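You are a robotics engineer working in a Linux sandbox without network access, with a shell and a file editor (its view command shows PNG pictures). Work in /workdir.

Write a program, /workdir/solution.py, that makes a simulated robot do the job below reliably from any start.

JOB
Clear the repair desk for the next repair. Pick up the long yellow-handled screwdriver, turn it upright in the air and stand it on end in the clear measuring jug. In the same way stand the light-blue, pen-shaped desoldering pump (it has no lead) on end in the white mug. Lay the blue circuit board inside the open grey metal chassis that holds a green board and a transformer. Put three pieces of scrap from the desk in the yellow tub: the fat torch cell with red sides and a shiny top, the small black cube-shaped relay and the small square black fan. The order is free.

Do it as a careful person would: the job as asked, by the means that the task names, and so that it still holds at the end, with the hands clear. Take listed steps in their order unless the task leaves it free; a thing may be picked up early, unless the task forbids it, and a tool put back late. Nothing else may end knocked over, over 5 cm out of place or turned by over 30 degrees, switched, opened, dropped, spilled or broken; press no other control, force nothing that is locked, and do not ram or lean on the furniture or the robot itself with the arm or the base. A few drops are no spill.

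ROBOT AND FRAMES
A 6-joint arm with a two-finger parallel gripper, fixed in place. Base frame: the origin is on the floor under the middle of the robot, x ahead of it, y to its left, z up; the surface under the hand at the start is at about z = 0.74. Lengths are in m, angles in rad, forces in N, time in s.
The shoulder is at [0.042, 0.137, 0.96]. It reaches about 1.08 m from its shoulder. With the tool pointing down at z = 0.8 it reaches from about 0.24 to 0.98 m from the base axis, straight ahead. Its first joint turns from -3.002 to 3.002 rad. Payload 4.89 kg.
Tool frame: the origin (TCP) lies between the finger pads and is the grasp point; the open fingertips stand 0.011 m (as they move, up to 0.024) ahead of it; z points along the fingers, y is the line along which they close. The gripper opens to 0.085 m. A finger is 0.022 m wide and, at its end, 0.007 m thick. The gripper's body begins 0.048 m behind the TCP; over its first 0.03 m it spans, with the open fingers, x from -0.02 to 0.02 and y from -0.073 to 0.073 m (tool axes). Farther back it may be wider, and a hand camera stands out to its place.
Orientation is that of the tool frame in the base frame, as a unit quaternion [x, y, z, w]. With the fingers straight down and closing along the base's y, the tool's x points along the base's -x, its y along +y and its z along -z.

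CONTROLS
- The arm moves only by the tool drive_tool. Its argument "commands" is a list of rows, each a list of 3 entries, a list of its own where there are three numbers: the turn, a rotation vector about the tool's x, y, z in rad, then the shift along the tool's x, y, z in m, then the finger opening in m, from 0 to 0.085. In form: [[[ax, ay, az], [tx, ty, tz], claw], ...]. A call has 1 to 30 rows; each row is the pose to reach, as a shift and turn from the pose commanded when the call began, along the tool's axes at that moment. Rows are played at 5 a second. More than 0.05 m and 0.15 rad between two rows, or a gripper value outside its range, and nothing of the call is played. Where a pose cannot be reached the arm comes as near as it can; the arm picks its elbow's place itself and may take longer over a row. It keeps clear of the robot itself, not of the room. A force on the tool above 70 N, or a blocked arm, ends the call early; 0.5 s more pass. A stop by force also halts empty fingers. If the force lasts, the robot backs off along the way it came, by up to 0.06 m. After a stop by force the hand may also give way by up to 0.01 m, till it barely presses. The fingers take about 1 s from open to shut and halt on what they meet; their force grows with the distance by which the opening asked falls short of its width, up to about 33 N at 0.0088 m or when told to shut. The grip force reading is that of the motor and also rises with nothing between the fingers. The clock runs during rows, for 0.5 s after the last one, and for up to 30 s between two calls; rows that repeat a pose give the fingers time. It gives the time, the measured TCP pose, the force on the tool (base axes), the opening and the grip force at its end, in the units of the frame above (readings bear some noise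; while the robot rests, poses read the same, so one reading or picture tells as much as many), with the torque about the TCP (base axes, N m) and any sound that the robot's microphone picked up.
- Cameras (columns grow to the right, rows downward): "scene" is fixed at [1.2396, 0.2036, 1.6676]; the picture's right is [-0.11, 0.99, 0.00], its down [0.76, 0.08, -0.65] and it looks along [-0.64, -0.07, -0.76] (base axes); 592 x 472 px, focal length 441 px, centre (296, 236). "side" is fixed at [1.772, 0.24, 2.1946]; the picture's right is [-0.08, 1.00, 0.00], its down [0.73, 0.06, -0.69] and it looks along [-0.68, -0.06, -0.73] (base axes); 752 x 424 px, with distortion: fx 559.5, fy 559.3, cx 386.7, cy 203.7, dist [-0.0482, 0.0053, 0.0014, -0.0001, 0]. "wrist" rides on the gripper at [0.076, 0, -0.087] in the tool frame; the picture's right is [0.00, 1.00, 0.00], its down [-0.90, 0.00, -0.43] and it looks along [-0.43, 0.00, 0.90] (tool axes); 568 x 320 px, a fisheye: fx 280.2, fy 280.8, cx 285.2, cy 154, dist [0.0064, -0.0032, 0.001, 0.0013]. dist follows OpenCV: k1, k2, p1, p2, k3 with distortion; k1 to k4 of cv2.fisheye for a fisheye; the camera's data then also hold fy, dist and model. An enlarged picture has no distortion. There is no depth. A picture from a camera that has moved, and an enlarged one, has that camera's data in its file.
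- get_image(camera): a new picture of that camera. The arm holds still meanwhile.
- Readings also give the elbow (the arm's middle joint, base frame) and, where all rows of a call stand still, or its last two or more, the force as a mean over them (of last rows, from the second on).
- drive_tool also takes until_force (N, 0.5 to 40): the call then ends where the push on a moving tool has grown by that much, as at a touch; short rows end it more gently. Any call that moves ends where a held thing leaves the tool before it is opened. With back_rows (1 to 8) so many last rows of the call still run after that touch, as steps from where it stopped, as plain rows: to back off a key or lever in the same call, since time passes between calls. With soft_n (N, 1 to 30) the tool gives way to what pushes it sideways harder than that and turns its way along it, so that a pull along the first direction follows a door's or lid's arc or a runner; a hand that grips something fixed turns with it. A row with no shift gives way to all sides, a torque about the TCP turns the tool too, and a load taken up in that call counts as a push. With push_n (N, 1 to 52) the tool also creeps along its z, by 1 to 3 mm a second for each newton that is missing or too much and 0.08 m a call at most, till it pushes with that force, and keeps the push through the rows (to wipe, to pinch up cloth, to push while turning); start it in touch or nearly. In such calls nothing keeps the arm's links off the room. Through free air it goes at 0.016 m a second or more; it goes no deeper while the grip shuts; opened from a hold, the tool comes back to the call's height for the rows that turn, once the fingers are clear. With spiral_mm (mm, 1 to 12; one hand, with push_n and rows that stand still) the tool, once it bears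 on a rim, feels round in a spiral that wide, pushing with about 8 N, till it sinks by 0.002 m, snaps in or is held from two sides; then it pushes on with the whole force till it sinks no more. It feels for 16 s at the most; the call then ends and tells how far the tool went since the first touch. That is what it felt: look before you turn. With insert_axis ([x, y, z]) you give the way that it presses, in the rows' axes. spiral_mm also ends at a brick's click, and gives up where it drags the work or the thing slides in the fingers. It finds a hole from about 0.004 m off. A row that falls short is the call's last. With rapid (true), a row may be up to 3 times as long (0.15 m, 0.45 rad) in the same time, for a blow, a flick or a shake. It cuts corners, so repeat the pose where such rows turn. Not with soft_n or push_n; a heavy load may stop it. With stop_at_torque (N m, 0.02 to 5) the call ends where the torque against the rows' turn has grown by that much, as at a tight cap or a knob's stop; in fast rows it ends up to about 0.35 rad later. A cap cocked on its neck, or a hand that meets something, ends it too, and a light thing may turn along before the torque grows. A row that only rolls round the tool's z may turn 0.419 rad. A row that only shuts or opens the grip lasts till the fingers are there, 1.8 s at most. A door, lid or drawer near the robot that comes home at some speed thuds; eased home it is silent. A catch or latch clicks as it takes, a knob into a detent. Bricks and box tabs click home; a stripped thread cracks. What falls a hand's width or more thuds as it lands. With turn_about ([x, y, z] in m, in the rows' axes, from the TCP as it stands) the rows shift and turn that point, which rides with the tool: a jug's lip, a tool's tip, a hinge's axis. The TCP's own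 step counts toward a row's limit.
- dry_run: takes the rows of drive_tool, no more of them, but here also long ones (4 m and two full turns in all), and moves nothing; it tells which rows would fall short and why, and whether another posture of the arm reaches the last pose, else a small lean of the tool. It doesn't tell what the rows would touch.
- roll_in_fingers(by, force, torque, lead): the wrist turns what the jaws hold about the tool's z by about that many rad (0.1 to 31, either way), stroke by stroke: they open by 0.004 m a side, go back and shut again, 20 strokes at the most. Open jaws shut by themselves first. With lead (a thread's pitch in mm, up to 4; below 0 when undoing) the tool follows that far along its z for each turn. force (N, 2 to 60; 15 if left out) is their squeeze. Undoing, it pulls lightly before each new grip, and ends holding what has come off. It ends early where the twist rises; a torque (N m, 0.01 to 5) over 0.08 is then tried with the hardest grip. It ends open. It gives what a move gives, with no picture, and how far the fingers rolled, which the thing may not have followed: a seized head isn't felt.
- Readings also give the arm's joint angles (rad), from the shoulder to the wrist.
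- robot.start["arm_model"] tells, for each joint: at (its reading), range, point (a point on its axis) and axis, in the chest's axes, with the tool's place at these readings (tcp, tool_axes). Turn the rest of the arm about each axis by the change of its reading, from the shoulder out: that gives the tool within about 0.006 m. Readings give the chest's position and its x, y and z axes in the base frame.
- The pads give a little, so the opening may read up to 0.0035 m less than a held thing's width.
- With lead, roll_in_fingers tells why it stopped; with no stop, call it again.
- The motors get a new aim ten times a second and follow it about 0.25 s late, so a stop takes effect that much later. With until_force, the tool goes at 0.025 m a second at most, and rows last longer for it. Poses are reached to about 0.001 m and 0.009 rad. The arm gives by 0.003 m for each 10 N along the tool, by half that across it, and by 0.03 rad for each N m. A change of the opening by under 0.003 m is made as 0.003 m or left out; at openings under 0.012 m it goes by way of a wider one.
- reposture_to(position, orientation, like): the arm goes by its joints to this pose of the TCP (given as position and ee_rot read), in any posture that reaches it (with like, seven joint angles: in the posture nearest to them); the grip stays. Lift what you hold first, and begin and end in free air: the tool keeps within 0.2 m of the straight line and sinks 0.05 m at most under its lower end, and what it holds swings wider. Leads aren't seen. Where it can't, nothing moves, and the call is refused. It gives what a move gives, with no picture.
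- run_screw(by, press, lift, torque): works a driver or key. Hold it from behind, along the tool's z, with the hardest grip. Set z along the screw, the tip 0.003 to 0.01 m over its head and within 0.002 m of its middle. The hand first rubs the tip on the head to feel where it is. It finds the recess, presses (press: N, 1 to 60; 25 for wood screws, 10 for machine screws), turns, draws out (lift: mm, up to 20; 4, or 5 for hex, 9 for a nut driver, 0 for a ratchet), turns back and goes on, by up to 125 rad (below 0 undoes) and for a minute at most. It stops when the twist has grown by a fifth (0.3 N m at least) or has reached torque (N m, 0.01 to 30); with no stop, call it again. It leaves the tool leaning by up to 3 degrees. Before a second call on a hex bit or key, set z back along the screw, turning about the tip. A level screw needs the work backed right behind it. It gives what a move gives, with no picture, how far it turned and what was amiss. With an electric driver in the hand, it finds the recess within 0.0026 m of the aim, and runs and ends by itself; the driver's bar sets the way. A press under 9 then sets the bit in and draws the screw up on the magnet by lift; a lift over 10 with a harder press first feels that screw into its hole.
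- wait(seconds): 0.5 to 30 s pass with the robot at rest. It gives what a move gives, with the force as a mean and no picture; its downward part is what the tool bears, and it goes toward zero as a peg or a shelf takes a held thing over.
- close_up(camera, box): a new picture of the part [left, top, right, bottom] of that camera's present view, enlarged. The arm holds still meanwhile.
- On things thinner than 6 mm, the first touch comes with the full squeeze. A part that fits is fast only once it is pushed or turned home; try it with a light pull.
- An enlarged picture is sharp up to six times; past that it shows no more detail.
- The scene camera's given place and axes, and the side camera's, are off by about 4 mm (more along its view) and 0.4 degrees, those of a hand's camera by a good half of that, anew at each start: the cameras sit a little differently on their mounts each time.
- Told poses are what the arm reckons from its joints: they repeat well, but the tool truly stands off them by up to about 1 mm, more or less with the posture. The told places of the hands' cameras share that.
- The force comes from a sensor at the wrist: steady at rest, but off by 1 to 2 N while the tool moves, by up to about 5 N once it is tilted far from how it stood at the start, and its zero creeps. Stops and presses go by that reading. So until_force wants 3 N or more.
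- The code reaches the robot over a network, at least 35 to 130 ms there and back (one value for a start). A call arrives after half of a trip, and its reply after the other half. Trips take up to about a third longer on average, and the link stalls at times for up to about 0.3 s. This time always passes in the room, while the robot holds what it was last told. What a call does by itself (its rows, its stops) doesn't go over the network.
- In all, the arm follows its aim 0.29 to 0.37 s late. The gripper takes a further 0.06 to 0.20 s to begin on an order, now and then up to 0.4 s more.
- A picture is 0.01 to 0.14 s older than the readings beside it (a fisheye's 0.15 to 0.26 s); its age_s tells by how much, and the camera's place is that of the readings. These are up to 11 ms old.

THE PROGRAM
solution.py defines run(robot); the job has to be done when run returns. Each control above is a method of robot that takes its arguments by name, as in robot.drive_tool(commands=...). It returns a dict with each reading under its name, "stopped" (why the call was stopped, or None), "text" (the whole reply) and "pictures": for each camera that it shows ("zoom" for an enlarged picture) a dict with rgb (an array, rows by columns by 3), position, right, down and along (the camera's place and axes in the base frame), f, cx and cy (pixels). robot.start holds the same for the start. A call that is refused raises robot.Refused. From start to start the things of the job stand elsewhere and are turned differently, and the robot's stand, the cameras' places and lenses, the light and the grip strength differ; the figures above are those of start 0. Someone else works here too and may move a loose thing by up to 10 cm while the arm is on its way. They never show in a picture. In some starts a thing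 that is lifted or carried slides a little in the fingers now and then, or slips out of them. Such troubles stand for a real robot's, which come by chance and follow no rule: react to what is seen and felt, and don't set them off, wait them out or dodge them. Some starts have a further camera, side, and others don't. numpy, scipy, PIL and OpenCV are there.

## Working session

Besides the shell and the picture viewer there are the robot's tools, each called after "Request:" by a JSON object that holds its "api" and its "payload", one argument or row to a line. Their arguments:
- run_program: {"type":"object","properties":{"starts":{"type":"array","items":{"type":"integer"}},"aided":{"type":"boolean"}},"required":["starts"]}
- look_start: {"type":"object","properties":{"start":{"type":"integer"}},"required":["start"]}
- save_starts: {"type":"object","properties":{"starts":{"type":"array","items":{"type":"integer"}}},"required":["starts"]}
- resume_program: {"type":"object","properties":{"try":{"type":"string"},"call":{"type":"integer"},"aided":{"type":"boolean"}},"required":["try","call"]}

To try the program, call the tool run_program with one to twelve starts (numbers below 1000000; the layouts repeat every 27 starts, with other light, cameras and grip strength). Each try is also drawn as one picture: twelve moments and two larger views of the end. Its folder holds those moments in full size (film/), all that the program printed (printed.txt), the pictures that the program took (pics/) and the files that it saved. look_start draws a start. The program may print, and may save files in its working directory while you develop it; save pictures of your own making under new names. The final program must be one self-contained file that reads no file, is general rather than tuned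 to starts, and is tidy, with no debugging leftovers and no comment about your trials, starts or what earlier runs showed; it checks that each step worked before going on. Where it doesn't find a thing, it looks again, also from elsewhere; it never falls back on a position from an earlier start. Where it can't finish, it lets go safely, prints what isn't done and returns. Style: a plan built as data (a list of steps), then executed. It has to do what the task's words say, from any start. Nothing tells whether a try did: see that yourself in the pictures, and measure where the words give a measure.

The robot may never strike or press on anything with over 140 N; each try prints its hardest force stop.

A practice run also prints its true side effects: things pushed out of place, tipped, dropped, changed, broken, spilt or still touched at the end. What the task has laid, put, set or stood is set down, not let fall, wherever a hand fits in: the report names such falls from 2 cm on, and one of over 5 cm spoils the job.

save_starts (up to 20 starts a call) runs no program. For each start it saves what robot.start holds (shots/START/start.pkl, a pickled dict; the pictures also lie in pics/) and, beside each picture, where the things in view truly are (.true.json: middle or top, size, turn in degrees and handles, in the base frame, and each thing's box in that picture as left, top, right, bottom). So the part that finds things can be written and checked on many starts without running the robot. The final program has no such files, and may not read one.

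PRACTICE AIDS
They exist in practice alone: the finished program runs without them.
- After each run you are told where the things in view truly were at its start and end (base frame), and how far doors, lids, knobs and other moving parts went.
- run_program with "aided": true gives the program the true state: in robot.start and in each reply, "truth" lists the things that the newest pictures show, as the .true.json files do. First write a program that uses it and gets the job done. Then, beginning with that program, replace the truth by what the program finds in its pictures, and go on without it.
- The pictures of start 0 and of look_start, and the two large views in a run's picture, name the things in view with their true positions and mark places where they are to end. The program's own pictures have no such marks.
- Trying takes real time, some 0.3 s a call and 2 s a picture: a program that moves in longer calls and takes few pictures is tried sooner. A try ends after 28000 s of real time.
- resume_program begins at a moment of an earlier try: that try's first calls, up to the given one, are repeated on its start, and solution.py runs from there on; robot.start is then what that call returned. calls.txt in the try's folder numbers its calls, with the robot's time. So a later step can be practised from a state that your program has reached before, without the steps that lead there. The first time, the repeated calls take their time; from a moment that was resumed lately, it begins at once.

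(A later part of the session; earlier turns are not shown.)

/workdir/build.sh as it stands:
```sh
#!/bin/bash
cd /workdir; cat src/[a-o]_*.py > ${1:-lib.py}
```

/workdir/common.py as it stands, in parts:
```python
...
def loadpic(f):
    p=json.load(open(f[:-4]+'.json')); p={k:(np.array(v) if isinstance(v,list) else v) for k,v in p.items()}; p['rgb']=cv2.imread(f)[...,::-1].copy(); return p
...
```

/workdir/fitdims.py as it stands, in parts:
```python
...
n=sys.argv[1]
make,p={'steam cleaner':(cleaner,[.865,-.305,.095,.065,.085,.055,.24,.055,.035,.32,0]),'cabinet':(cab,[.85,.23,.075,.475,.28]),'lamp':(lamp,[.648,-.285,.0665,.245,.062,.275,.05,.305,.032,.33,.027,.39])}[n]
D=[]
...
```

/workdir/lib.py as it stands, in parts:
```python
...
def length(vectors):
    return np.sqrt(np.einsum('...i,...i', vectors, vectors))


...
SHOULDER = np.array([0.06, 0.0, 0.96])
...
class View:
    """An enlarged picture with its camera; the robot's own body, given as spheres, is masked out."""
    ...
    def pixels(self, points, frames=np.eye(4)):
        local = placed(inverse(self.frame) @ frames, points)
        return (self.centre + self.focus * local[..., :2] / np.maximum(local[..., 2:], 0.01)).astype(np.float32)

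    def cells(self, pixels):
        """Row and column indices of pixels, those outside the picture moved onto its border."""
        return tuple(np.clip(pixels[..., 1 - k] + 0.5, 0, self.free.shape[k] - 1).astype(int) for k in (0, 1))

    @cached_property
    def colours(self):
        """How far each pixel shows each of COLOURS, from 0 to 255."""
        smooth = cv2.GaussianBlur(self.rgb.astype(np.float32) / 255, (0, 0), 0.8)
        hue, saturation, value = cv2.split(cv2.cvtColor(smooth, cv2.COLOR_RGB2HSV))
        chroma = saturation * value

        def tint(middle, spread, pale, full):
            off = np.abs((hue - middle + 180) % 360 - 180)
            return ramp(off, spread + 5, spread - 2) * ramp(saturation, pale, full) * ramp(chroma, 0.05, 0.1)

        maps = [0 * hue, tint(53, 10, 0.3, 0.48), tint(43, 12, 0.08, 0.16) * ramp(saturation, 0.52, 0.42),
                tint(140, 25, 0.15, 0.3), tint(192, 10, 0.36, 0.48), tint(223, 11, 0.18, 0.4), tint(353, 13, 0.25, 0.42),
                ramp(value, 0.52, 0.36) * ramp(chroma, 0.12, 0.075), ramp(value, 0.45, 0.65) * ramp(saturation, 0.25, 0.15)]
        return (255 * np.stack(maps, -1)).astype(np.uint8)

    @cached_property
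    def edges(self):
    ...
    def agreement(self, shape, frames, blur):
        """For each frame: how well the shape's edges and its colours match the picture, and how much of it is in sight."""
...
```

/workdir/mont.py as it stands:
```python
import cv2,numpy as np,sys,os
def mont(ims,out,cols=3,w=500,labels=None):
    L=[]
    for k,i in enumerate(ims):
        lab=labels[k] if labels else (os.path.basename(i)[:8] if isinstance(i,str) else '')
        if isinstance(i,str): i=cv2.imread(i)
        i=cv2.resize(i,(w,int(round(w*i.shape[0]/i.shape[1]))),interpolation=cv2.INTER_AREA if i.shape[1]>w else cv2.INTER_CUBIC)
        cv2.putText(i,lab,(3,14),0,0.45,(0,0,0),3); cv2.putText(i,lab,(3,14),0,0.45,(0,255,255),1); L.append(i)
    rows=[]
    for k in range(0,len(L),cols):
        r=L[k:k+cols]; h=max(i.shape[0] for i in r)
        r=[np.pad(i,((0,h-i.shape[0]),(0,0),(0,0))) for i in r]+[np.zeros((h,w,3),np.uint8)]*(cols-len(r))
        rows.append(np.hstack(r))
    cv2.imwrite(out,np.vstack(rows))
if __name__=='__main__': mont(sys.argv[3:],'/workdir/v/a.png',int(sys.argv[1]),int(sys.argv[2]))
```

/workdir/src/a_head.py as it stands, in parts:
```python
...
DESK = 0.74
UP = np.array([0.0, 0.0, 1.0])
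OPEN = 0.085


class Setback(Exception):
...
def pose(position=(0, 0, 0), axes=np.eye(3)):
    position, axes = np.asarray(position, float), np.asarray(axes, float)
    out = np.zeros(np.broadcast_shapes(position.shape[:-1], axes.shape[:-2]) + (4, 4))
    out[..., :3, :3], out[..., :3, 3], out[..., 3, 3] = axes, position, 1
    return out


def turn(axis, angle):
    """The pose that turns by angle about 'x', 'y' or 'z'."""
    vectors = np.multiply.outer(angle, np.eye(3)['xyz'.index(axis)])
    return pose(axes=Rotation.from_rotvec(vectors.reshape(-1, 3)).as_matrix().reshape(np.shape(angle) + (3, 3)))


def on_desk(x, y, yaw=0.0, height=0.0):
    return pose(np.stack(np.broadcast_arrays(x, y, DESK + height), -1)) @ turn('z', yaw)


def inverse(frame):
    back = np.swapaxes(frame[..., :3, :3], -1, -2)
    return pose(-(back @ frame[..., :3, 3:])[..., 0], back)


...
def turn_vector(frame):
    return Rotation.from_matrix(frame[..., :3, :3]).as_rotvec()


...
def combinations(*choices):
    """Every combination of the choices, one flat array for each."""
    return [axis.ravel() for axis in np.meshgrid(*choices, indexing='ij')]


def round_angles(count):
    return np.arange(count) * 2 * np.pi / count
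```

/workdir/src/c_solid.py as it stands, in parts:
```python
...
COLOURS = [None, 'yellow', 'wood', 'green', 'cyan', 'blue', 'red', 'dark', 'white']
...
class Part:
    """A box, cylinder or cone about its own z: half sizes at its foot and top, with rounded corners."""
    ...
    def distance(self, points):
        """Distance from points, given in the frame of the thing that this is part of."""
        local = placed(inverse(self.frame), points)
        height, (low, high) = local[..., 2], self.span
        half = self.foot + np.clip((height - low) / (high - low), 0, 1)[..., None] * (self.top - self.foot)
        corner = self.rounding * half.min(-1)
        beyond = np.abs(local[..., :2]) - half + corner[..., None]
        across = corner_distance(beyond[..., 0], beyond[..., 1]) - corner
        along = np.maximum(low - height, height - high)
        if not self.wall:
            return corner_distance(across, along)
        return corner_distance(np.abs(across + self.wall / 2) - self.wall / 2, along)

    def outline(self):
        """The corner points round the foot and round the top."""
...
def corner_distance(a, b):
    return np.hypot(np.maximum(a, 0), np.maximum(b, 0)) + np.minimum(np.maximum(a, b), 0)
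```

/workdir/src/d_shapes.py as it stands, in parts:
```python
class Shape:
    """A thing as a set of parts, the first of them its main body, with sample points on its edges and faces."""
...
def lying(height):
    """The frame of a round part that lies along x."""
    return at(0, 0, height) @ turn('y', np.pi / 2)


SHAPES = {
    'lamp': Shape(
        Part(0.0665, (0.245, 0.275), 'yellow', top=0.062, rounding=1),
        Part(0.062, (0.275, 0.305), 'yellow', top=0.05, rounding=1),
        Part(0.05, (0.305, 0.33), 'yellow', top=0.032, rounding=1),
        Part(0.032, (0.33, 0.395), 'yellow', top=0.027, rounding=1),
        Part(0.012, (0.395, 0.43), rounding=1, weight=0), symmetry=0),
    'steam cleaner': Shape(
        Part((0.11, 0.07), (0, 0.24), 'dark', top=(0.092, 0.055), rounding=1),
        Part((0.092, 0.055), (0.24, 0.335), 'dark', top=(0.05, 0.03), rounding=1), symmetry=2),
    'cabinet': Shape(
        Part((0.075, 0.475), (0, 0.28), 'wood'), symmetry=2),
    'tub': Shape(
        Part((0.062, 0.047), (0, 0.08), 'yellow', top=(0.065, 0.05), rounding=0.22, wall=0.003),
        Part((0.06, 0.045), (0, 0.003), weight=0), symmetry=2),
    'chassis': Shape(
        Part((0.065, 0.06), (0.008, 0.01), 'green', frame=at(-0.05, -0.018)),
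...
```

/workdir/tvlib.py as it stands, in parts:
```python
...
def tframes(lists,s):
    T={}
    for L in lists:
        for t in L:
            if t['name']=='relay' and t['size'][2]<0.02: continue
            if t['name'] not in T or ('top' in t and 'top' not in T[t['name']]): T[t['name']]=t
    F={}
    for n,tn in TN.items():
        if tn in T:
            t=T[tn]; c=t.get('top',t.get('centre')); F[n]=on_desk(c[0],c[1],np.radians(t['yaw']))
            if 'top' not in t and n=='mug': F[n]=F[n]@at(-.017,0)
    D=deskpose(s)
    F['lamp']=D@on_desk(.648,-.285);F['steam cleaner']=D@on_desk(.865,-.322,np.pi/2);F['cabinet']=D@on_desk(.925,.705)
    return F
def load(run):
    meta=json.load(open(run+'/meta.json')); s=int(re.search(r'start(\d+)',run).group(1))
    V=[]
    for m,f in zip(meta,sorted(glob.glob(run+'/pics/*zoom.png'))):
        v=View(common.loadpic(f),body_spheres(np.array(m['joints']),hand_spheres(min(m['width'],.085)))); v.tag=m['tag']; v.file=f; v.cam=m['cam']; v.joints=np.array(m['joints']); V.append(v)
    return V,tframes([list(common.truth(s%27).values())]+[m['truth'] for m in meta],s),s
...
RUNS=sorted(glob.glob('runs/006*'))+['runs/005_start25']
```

View /workdir/v/a.png

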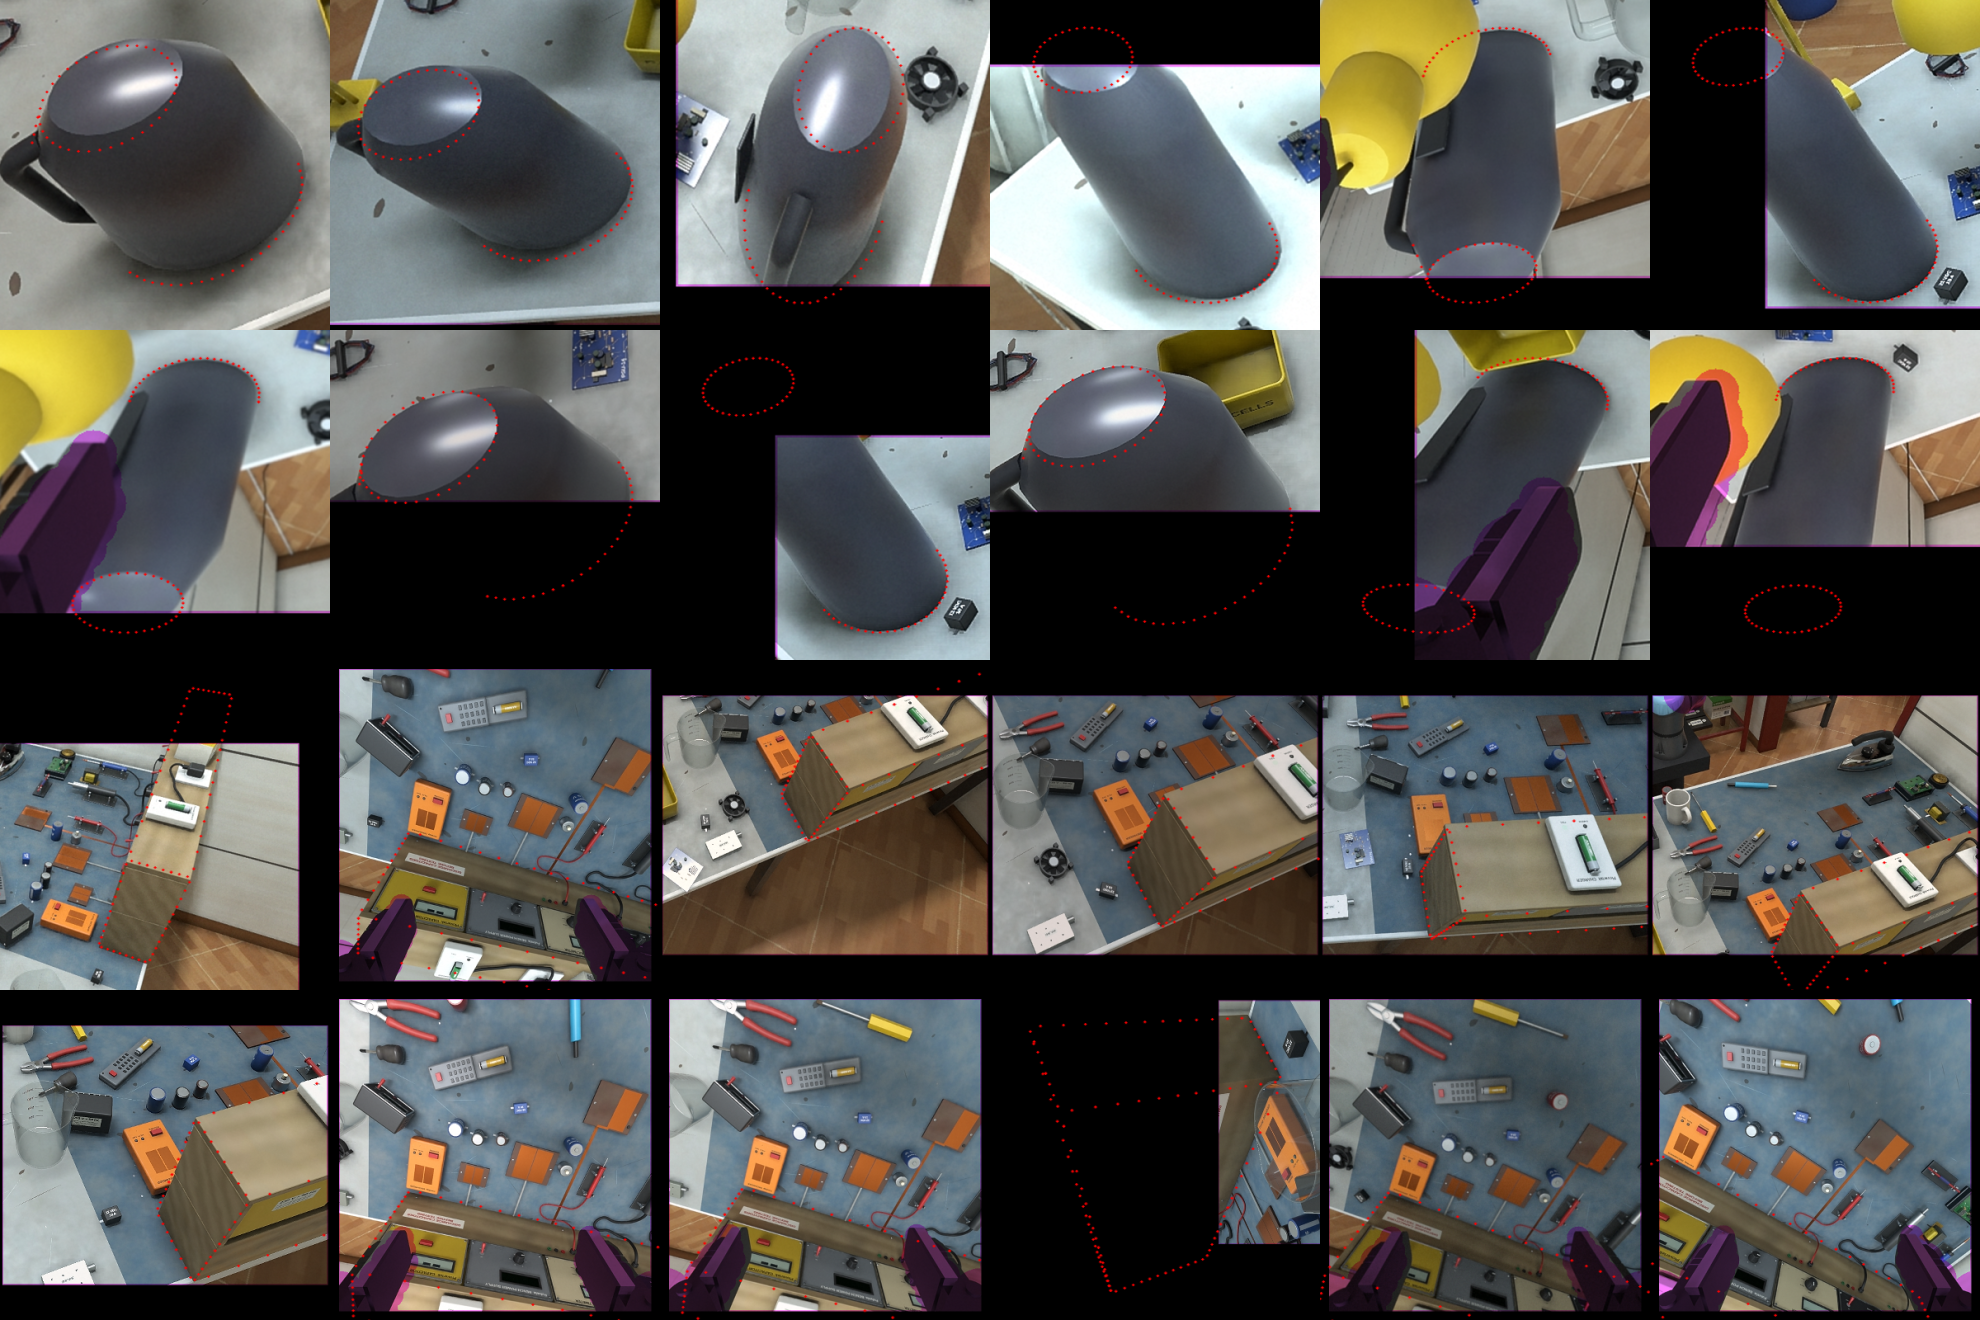

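```bash
cd /workdir && python3 - <<'E'
s=open('src/c_solid.py').read()
s=s.replace("""        corner = self.rounding * half.min(-1)
        beyond = np.abs(local[..., :2]) - half + corner[..., None]
        across = corner_distance(beyond[..., 0], beyond[..., 1]) - corner
""","""        if self.rounding == 1:
            scaled = (np.abs(local[..., :2]) + 1e-6) / half
            across = length(scaled) * (length(scaled) - 1) / length(scaled / half)
        else:
            corner = self.rounding * self.top.min()
            beyond = np.abs(local[..., :2]) - half + corner
            across = corner_distance(beyond[..., 0], beyond[..., 1]) - corner
""")
open('src/c_solid.py','w').write(s)
E
./build.sh; sed -i 's/\[.865,-.305,.095,.065,.085,.055,.24,.055,.035,.32,0\]/[.861,-.305,.093,.066,.085,.055,.24,.05,.036,.32,0]/' fitdims.py; python3 fitdims.py 'steam cleaner'
```

```text
20
steam cleaner [0.8569, -0.3079, 0.0998, 0.0666, 0.0839, 0.0567, 0.2397, 0.0504, 0.0345, 0.3215, -0.0078] 1.4118000191771716
```

View /workdir/v/ste.png

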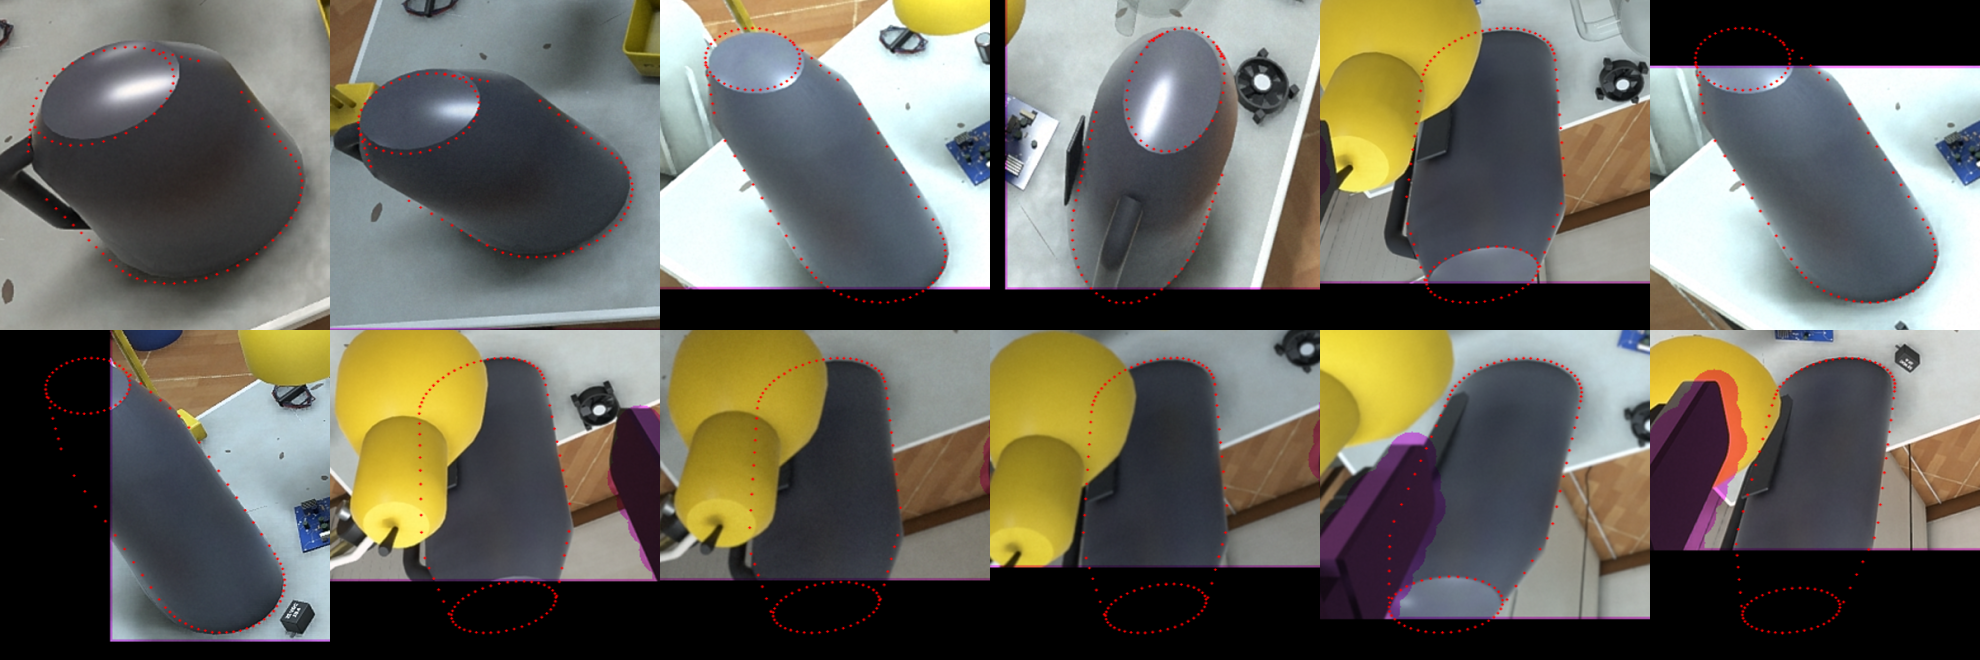

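```bash
cd /workdir && python3 - <<'E'
s=open('src/d_shapes.py').read()
a=s.index("    'lamp': Shape("); b=s.index("    'tub': Shape(")
s=s[:a]+"""    'lamp': Shape(
        Part(0.066, (0.245, 0.277), 'yellow', top=0.0625, rounding=1),
        Part(0.0625, (0.277, 0.303), 'yellow', top=0.051, rounding=1),
        Part(0.051, (0.303, 0.329), 'yellow', top=0.035, rounding=1),
        Part(0.035, (0.329, 0.394), 'yellow', top=0.027, rounding=1),
        Part(0.012, (0.394, 0.43), rounding=1, weight=0),
        Part((0.03, 0.04), (0.03, 0.4), top=(0.12, 0.15), frame=lying(0.36), weight=0), symmetry=0),
    'steam cleaner': Shape(
        Part((0.097, 0.067), (0, 0.25), 'dark', top=(0.083, 0.057), rounding=1),
        Part((0.083, 0.057), (0.25, 0.322), 'dark', top=(0.05, 0.035), rounding=1),
        Part((0.028, 0.07), (0.04, 0.2), weight=0), symmetry=2),
    'cabinet': Shape(
        Part((0.0665, 0.477), (0, 0.304), 'wood'),
        Part((0.085, 0.45), (0.14, 0.34), weight=0), symmetry=2),
"""+s[b:]
open('src/d_shapes.py','w').write(s)
s=open('tvlib.py').read()
s=s.replace("on_desk(.648,-.285)","on_desk(.648,-.283,-1.23)").replace("on_desk(.865,-.322,np.pi/2)","on_desk(.858,-.305,np.pi/2)").replace("on_desk(.925,.705)","on_desk(.929,.71)")
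open('tvlib.py','w').write(s)
E
cat > src/h_find.py <<'E'

# ---------------------------------------------------------------- finding things

RANDOM = np.random.default_rng(0)


def score(shape, views, frames, blur):
    """The match of the shape at each frame over all views; about 1 for a perfect one."""
    if not views:
        return np.zeros(len(frames))
    edges, colours, in_sight = np.moveaxis([view.agreement(shape, frames, blur) for view in views], 1, 0)
    match = 0.55 * edges + 0.45 * colours if shape.parts[0].colour else edges
    return (match * in_sight).sum(0) / (in_sight.sum(0) + 0.05 + 0.03 * len(views))


def fit(shape, views, frame, spread, finest=0.002, count=40):
    """Move the frame to the best match nearby; spread gives the doubt along and about its own axes."""
    spread, centre = np.array(spread, float), np.zeros(6)
    lever = np.r_[1, 1, 1, [0.5 * shape.radius] * 3]

    def moved(steps):
        return frame @ pose(steps[..., :3], Rotation.from_rotvec(steps[..., 3:]).as_matrix())

    size = (spread * lever).max()
    while size > 0.3 * finest:
        steps = RANDOM.normal(size=(count // 2, 6)) * np.minimum(spread, size / lever)
        steps = centre + np.concatenate([steps, -steps])
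        marks = score(shape, views, moved(steps), np.clip(0.6 * size, finest, max(finest, 0.25 * shape.radius)))
        centre = np.average(steps[np.argsort(marks)[-4:]], 0, (1, 2, 4, 8))
        size *= 0.72
    return moved(centre), score(shape, views, moved(centre)[None], max(finest, 0.002))[0]


def views_of(shape, views, frame):
    return [view for view in views if view.free[view.cells(view.pixels(shape.edges[0], frame))].mean() > 0.12]


def likely_spots(shape, views, ground, count):
    """The best places, in a grid of desk points (NaN where barred), for the middle of the shape's main body."""
    body, inside = shape.parts[0], ~np.isnan(ground[..., 0])
    points, votes, sights = ground[inside], np.zeros(inside.sum()), np.zeros(inside.sum())
    ring = body.outline()[1]
    for view in views:
        if body.colour:
            cells = view.cells(view.pixels(points + (0.7 * ring[:, 2].mean() + 0.3 * body.outline()[0][:, 2].mean()) * UP))
            votes += view.colours[(*cells, COLOURS.index(body.colour))] / 255 * view.free[cells]
            sights += view.free[cells]
            continue
        near = np.flatnonzero(view.free[view.cells(view.pixels(points + ring.mean(0)))])
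        for some in np.array_split(near, 1 + len(near) // 2000) if len(near) else ():
            edges, _, in_sight = view.agreement(shape.rim, pose(points[some]), 0.004)
            votes[some] += edges * in_sight
            sights[some] += in_sight
    marks = np.zeros(inside.shape)
    marks[inside] = votes / (sights + 0.1 * len(views))
    if body.colour:
        size = 0.5 * body.top.min() / GRID
        marks = ndimage.gaussian_filter(marks, size) - 0.7 * ndimage.gaussian_filter(marks, 3 * size)
    peaks = inside & (marks > 0.02) & (marks == ndimage.maximum_filter(marks, 5))
    return ground[peaks][np.argsort(-marks[peaks])[:count]]


def search(shape, views, ground, count=12):
    """The frame on the desk where the shape matches best, and its score."""
    yaws = round_angles(36)[:36 // shape.symmetry] if shape.symmetry else np.zeros(1)
    body = np.concatenate(shape.parts[0].outline())
    slack = np.ptp(body[:, 0]) / 2 - np.ptp(body[:, 1]) / 2
    yaw, slide = combinations(yaws, np.linspace(-slack, slack, 7) if slack > 0.03 else [0])
    guesses = []
    for spot in likely_spots(shape, views, ground, count):
        frames = pose(spot) @ turn('z', yaw) @ pose(np.outer(slide, (1, 0, 0)) - body.mean(0) * (1, 1, 0))
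        marks = score(shape, views_of(shape, views, frames[0]), frames, 0.004 + 0.03 * shape.radius)
        guesses.append((marks.max(), frames[marks.argmax()]))
    best = (None, 0.0)
    for _, frame in sorted(guesses, key=lambda guess: -guess[0])[:4]:
        doubt = 0.006 + 0.08 * shape.half
        found = fit(shape, views_of(shape, views, frame), frame, (*doubt[:2], 0, 0, 0, 0.15 * bool(shape.symmetry)))
        best = max(best, found, key=lambda pair: pair[1])
        search.log.append(found)
    return best
E
python3 - <<'E'
s=open('/workdir/src/d_shapes.py').read()
s=s.replace('''

def at(''','''
    @cached_property
    def rim(self):
        """The top edge of the main body alone."""
        rim = Shape(self.parts[0])
        rim.edges = [column[rim.edges[3][:, 2] > 0.99] for column in rim.edges]
        return rim


def at(''',1)
open('/workdir/src/d_shapes.py','w').write(s)
s=open('/workdir/src/a_head.py').read()
s=s.replace("OPEN = 0.085\n","OPEN = 0.085\nGRID = 0.005\n")
open('/workdir/src/a_head.py','w').write(s)
E
cat >> src/h_find.py <<'E'


def desk_ground(view):
    """A grid of points on the desk within the arm's reach; NaN elsewhere."""
    x, y = np.meshgrid(*[np.arange(-1.1, 1.2, GRID)] * 2, indexing='ij')
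    points = np.stack([x, y, 0 * x + DESK], -1)
    cells = view.cells(view.pixels(points))
    red, _, blue = np.moveaxis(cv2.blur(view.rgb, (5, 5))[cells], -1, 0)
    near = length(points[..., :2] - SHOULDER[:2]) < 1.1
    desk_like = near & (view.free[cells] > 0) & (blue > 0.92 * red) & (blue > 85)
    patches, _ = ndimage.label(ndimage.binary_opening(desk_like, np.ones((7, 7))))
    largest = np.argwhere(patches == 1 + np.bincount(patches.ravel())[1:].argmax())
    hull = cv2.fillConvexPoly(np.zeros(x.shape, np.uint8), cv2.convexHull(largest[:, ::-1].astype(np.int32)), 1)
    inside = near & ndimage.binary_dilation(hull, iterations=6)
    points[~inside] = np.nan
    return points[ndimage.find_objects(inside.astype(int))[0]]
E
./build.sh; cat > tv.py <<'E'
from tvlib import *
names=sys.argv[1].split(',') if len(sys.argv)>1 and sys.argv[1]!='all' else list(SHAPES)
runs=[r for r in RUNS if len(sys.argv)<3 or r.split('start')[1] in sys.argv[2].split(',')]
for run in runs:
    V,F,s=load(run); V=[v for v in V if v.tag in('survey','tile')]
    G=desk_ground(View(common.loadpic(run+'/pics/000_scene.png'),np.zeros((0,4))))
    out=[]; t0=time.time()
    for n in names:
        search.log=[]; sh=SHAPES[n]; f,sc=search(sh,V,G)
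        if f is None: out.append(n[:4]+' NONE'); continue
        d=inverse(F[n])@f; per=360/sh.symmetry if sh.symmetry else 1e-9; a=(np.degrees(turn_vector(d)[2])+per/2)%per-per/2
        other=max([x[1] for x in search.log if length(x[0][:3,3]-F[n][:3,3])>0.04]+[0])
        e=length(d[:3,3])*1e3
        out.append('%s%s %.0f/%.0f %.2f|%.2f'%('**' if e>12 or abs(a)>10 else '',n[:4],e,a,sc,other))
    print(s,'%.0fs'%(time.time()-t0),'; '.join(out))
E
python3 tv.py
```

```text
1 11s lamp 2/0 0.69|0.23; stea 3/-3 0.55|0.25; **cabi 1347/33 0.32|0.32; tub 4/0 0.68|0.26; chas 4/0 0.47|0.16; **mug 3/111 0.49|0.20; jug 5/-0 0.34|0.13; boar 2/0 0.69|0.22; fan 3/1 0.43|0.25; rela 2/-0 0.63|0.41; cell 3/-0 0.54|0.20; scre 4/-0 0.64|0.29; pump 5/-1 0.66|0.18
10 9s lamp 4/0 0.77|0.25; **stea 19/-49 0.32|0.28; **cabi 81/-0 0.47|0.47; tub 2/-0 0.73|0.26; chas 4/0 0.51|0.18; mug 3/1 0.57|0.23; jug 1/2 0.36|0.22; **boar 12/90 0.51|0.19; **fan 499/-41 0.27|0.27; **rela 533/12 0.44|0.44; cell 3/-0 0.55|0.13; scre 3/0 0.71|0.37; pump 2/1 0.66|0.05
18 11s lamp 7/0 0.59|0.33; **stea 21/55 0.38|0.18; cabi 4/-0 0.42|0.29; tub 2/-0 0.56|0.20; chas 6/-0 0.47|0.17; **mug 5/171 0.41|0.18; jug 8/1 0.27|0.16; boar 2/1 0.49|0.30; fan 3/0 0.41|0.24; **rela 726/19 0.38|0.38; **cell 1048/-0 0.45|0.45; scre 5/1 0.54|0.38; pump 5/0 0.68|0.00
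20 10s lamp 4/0 0.66|0.20; **stea 36/-71 0.37|0.21; **cabi 358/-1 0.32|0.32; tub 4/0 0.59|0.21; chas 6/-0 0.42|0.15; **mug 3/-99 0.47|0.20; jug 3/-0 0.30|0.20; **boar 6/90 0.38|0.21; **fan 637/-25 0.23|0.23; **rela 441/38 0.37|0.37; cell 3/-0 0.50|0.13; scre 2/0 0.71|0.47; pump 3/0 0.66|0.12
21 10s lamp 2/0 0.55|0.28; **stea 1350/-10 0.28|0.28; **cabi 743/-9 0.15|0.15; tub 1/0 0.60|0.15; chas 2/0 0.48|0.20; **mug 2/-95 0.50|0.19; jug 2/-1 0.32|0.16; boar 1/-2 0.38|0.21; **fan 428/42 0.26|0.26; **rela 914/84 0.40|0.40; cell 2/-0 0.53|0.19; scre 3/0 0.67|0.32; pump 3/1 0.67|0.00
23 10s lamp 3/0 0.68|0.23; **stea 14/-37 0.37|0.27; **cabi 1292/47 0.25|0.25; **tub 20/-89 0.41|0.23; chas 1/1 0.53|0.14; mug 2/-0 0.53|0.21; jug 2/1 0.37|0.20; **boar 8/-90 0.51|0.20; fan 1/0 0.48|0.23; **rela 289/-74 0.39|0.39; cell 1/-0 0.61|0.23; scre 1/0 0.74|0.30; pump 2/-0 0.64|0.21
4 11s lamp 1/0 0.62|0.18; **stea 23/80 0.32|0.30; **cabi 1362/44 0.31|0.31; tub 1/1 0.66|0.19; chas 4/1 0.46|0.14; **mug 3/174 0.44|0.17; jug 7/1 0.29|0.17; **boar 8/-89 0.39|0.18; **fan 824/-26 0.23|0.23; **rela 518/5 0.39|0.39; cell 3/0 0.41|0.14; scre 1/-0 0.66|0.31; pump 3/0 0.55|0.27
6 11s lamp 2/0 0.69|0.22; **stea 10/19 0.40|0.21; **cabi 1521/78 0.29|0.29; tub 6/0 0.66|0.27; chas 5/0 0.49|0.15; **mug 3/71 0.52|0.18; jug 4/-1 0.32|0.17; boar 6/0 0.62|0.20; fan 5/-1 0.44|0.22; **rela 402/-11 0.31|0.31; cell 3/0 0.64|0.21; scre 4/-1 0.74|0.32; pump 4/-0 0.63|0.00
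25 6s lamp 1/0 0.70|0.20; **stea 21/-64 0.33|0.23; **cabi 421/-1 0.32|0.32; **tub 22/-89 0.46|0.18; chas 3/0 0.51|0.00; mug 4/-9 0.48|0.26; jug 4/3 0.48|0.17; boar 1/0 0.70|0.23; fan 2/1 0.50|0.25; rela 2/1 0.65|0.42; cell 2/0 0.52|0.18; scre 2/1 0.68|0.33; pump 1/-0 0.65|0.19
```

```bash
cd /workdir && cat > tmp.py <<'E'
from tvlib import *
ims=[];lab=[]
for run in [RUNS[1],RUNS[4],RUNS[2],RUNS[6]]:
    V,F,s=load(run); V=[v for v in V if v.tag in('survey','tile')]
    G=desk_ground(View(common.loadpic(run+'/pics/000_scene.png'),np.zeros((0,4))))
    P=np.nan_to_num(G)+0.017*UP; rgb=0;dk=0;n=0;wd=0;n2=0
    for v in V:
        c=v.cells(v.pixels(P)); f=v.free[c]*~np.isnan(G[...,0]); rgb=rgb+v.rgb[c]*f[...,None].astype(float); dk=dk+v.colours[c][...,7]*f.astype(float); n=n+f
        c=v.cells(v.pixels(P+.2*UP)); f=v.free[c]*~np.isnan(G[...,0]); wd=wd+v.colours[c][...,2]*f.astype(float); n2=n2+f
    a=(rgb/(n[...,None]+1e-6))[...,::-1].astype(np.uint8); b=np.dstack([dk/(n+1.4),dk/(n+1.4),n*20]).astype(np.uint8); c=np.dstack([wd/(n2+1.4),wd/(n2+1.4),n2*20]).astype(np.uint8)
    a,b,c=[cv2.resize(x,None,fx=2.5,fy=2.5) for x in (a,b,c)]
    for nm in('relay','fan'):
        k=np.unravel_index(np.nanargmin(length(G-F[nm][:3,3])),G.shape[:2]); cv2.circle(b,(int(k[1]*2.5),int(k[0]*2.5)),25,(0,255,0),1)
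    ims+=[a,b,c];lab+=[str(s)]*3
mont(ims,'v/a.png',3,560,lab)
E
python3 tmp.py
```

```text
(no output)
```

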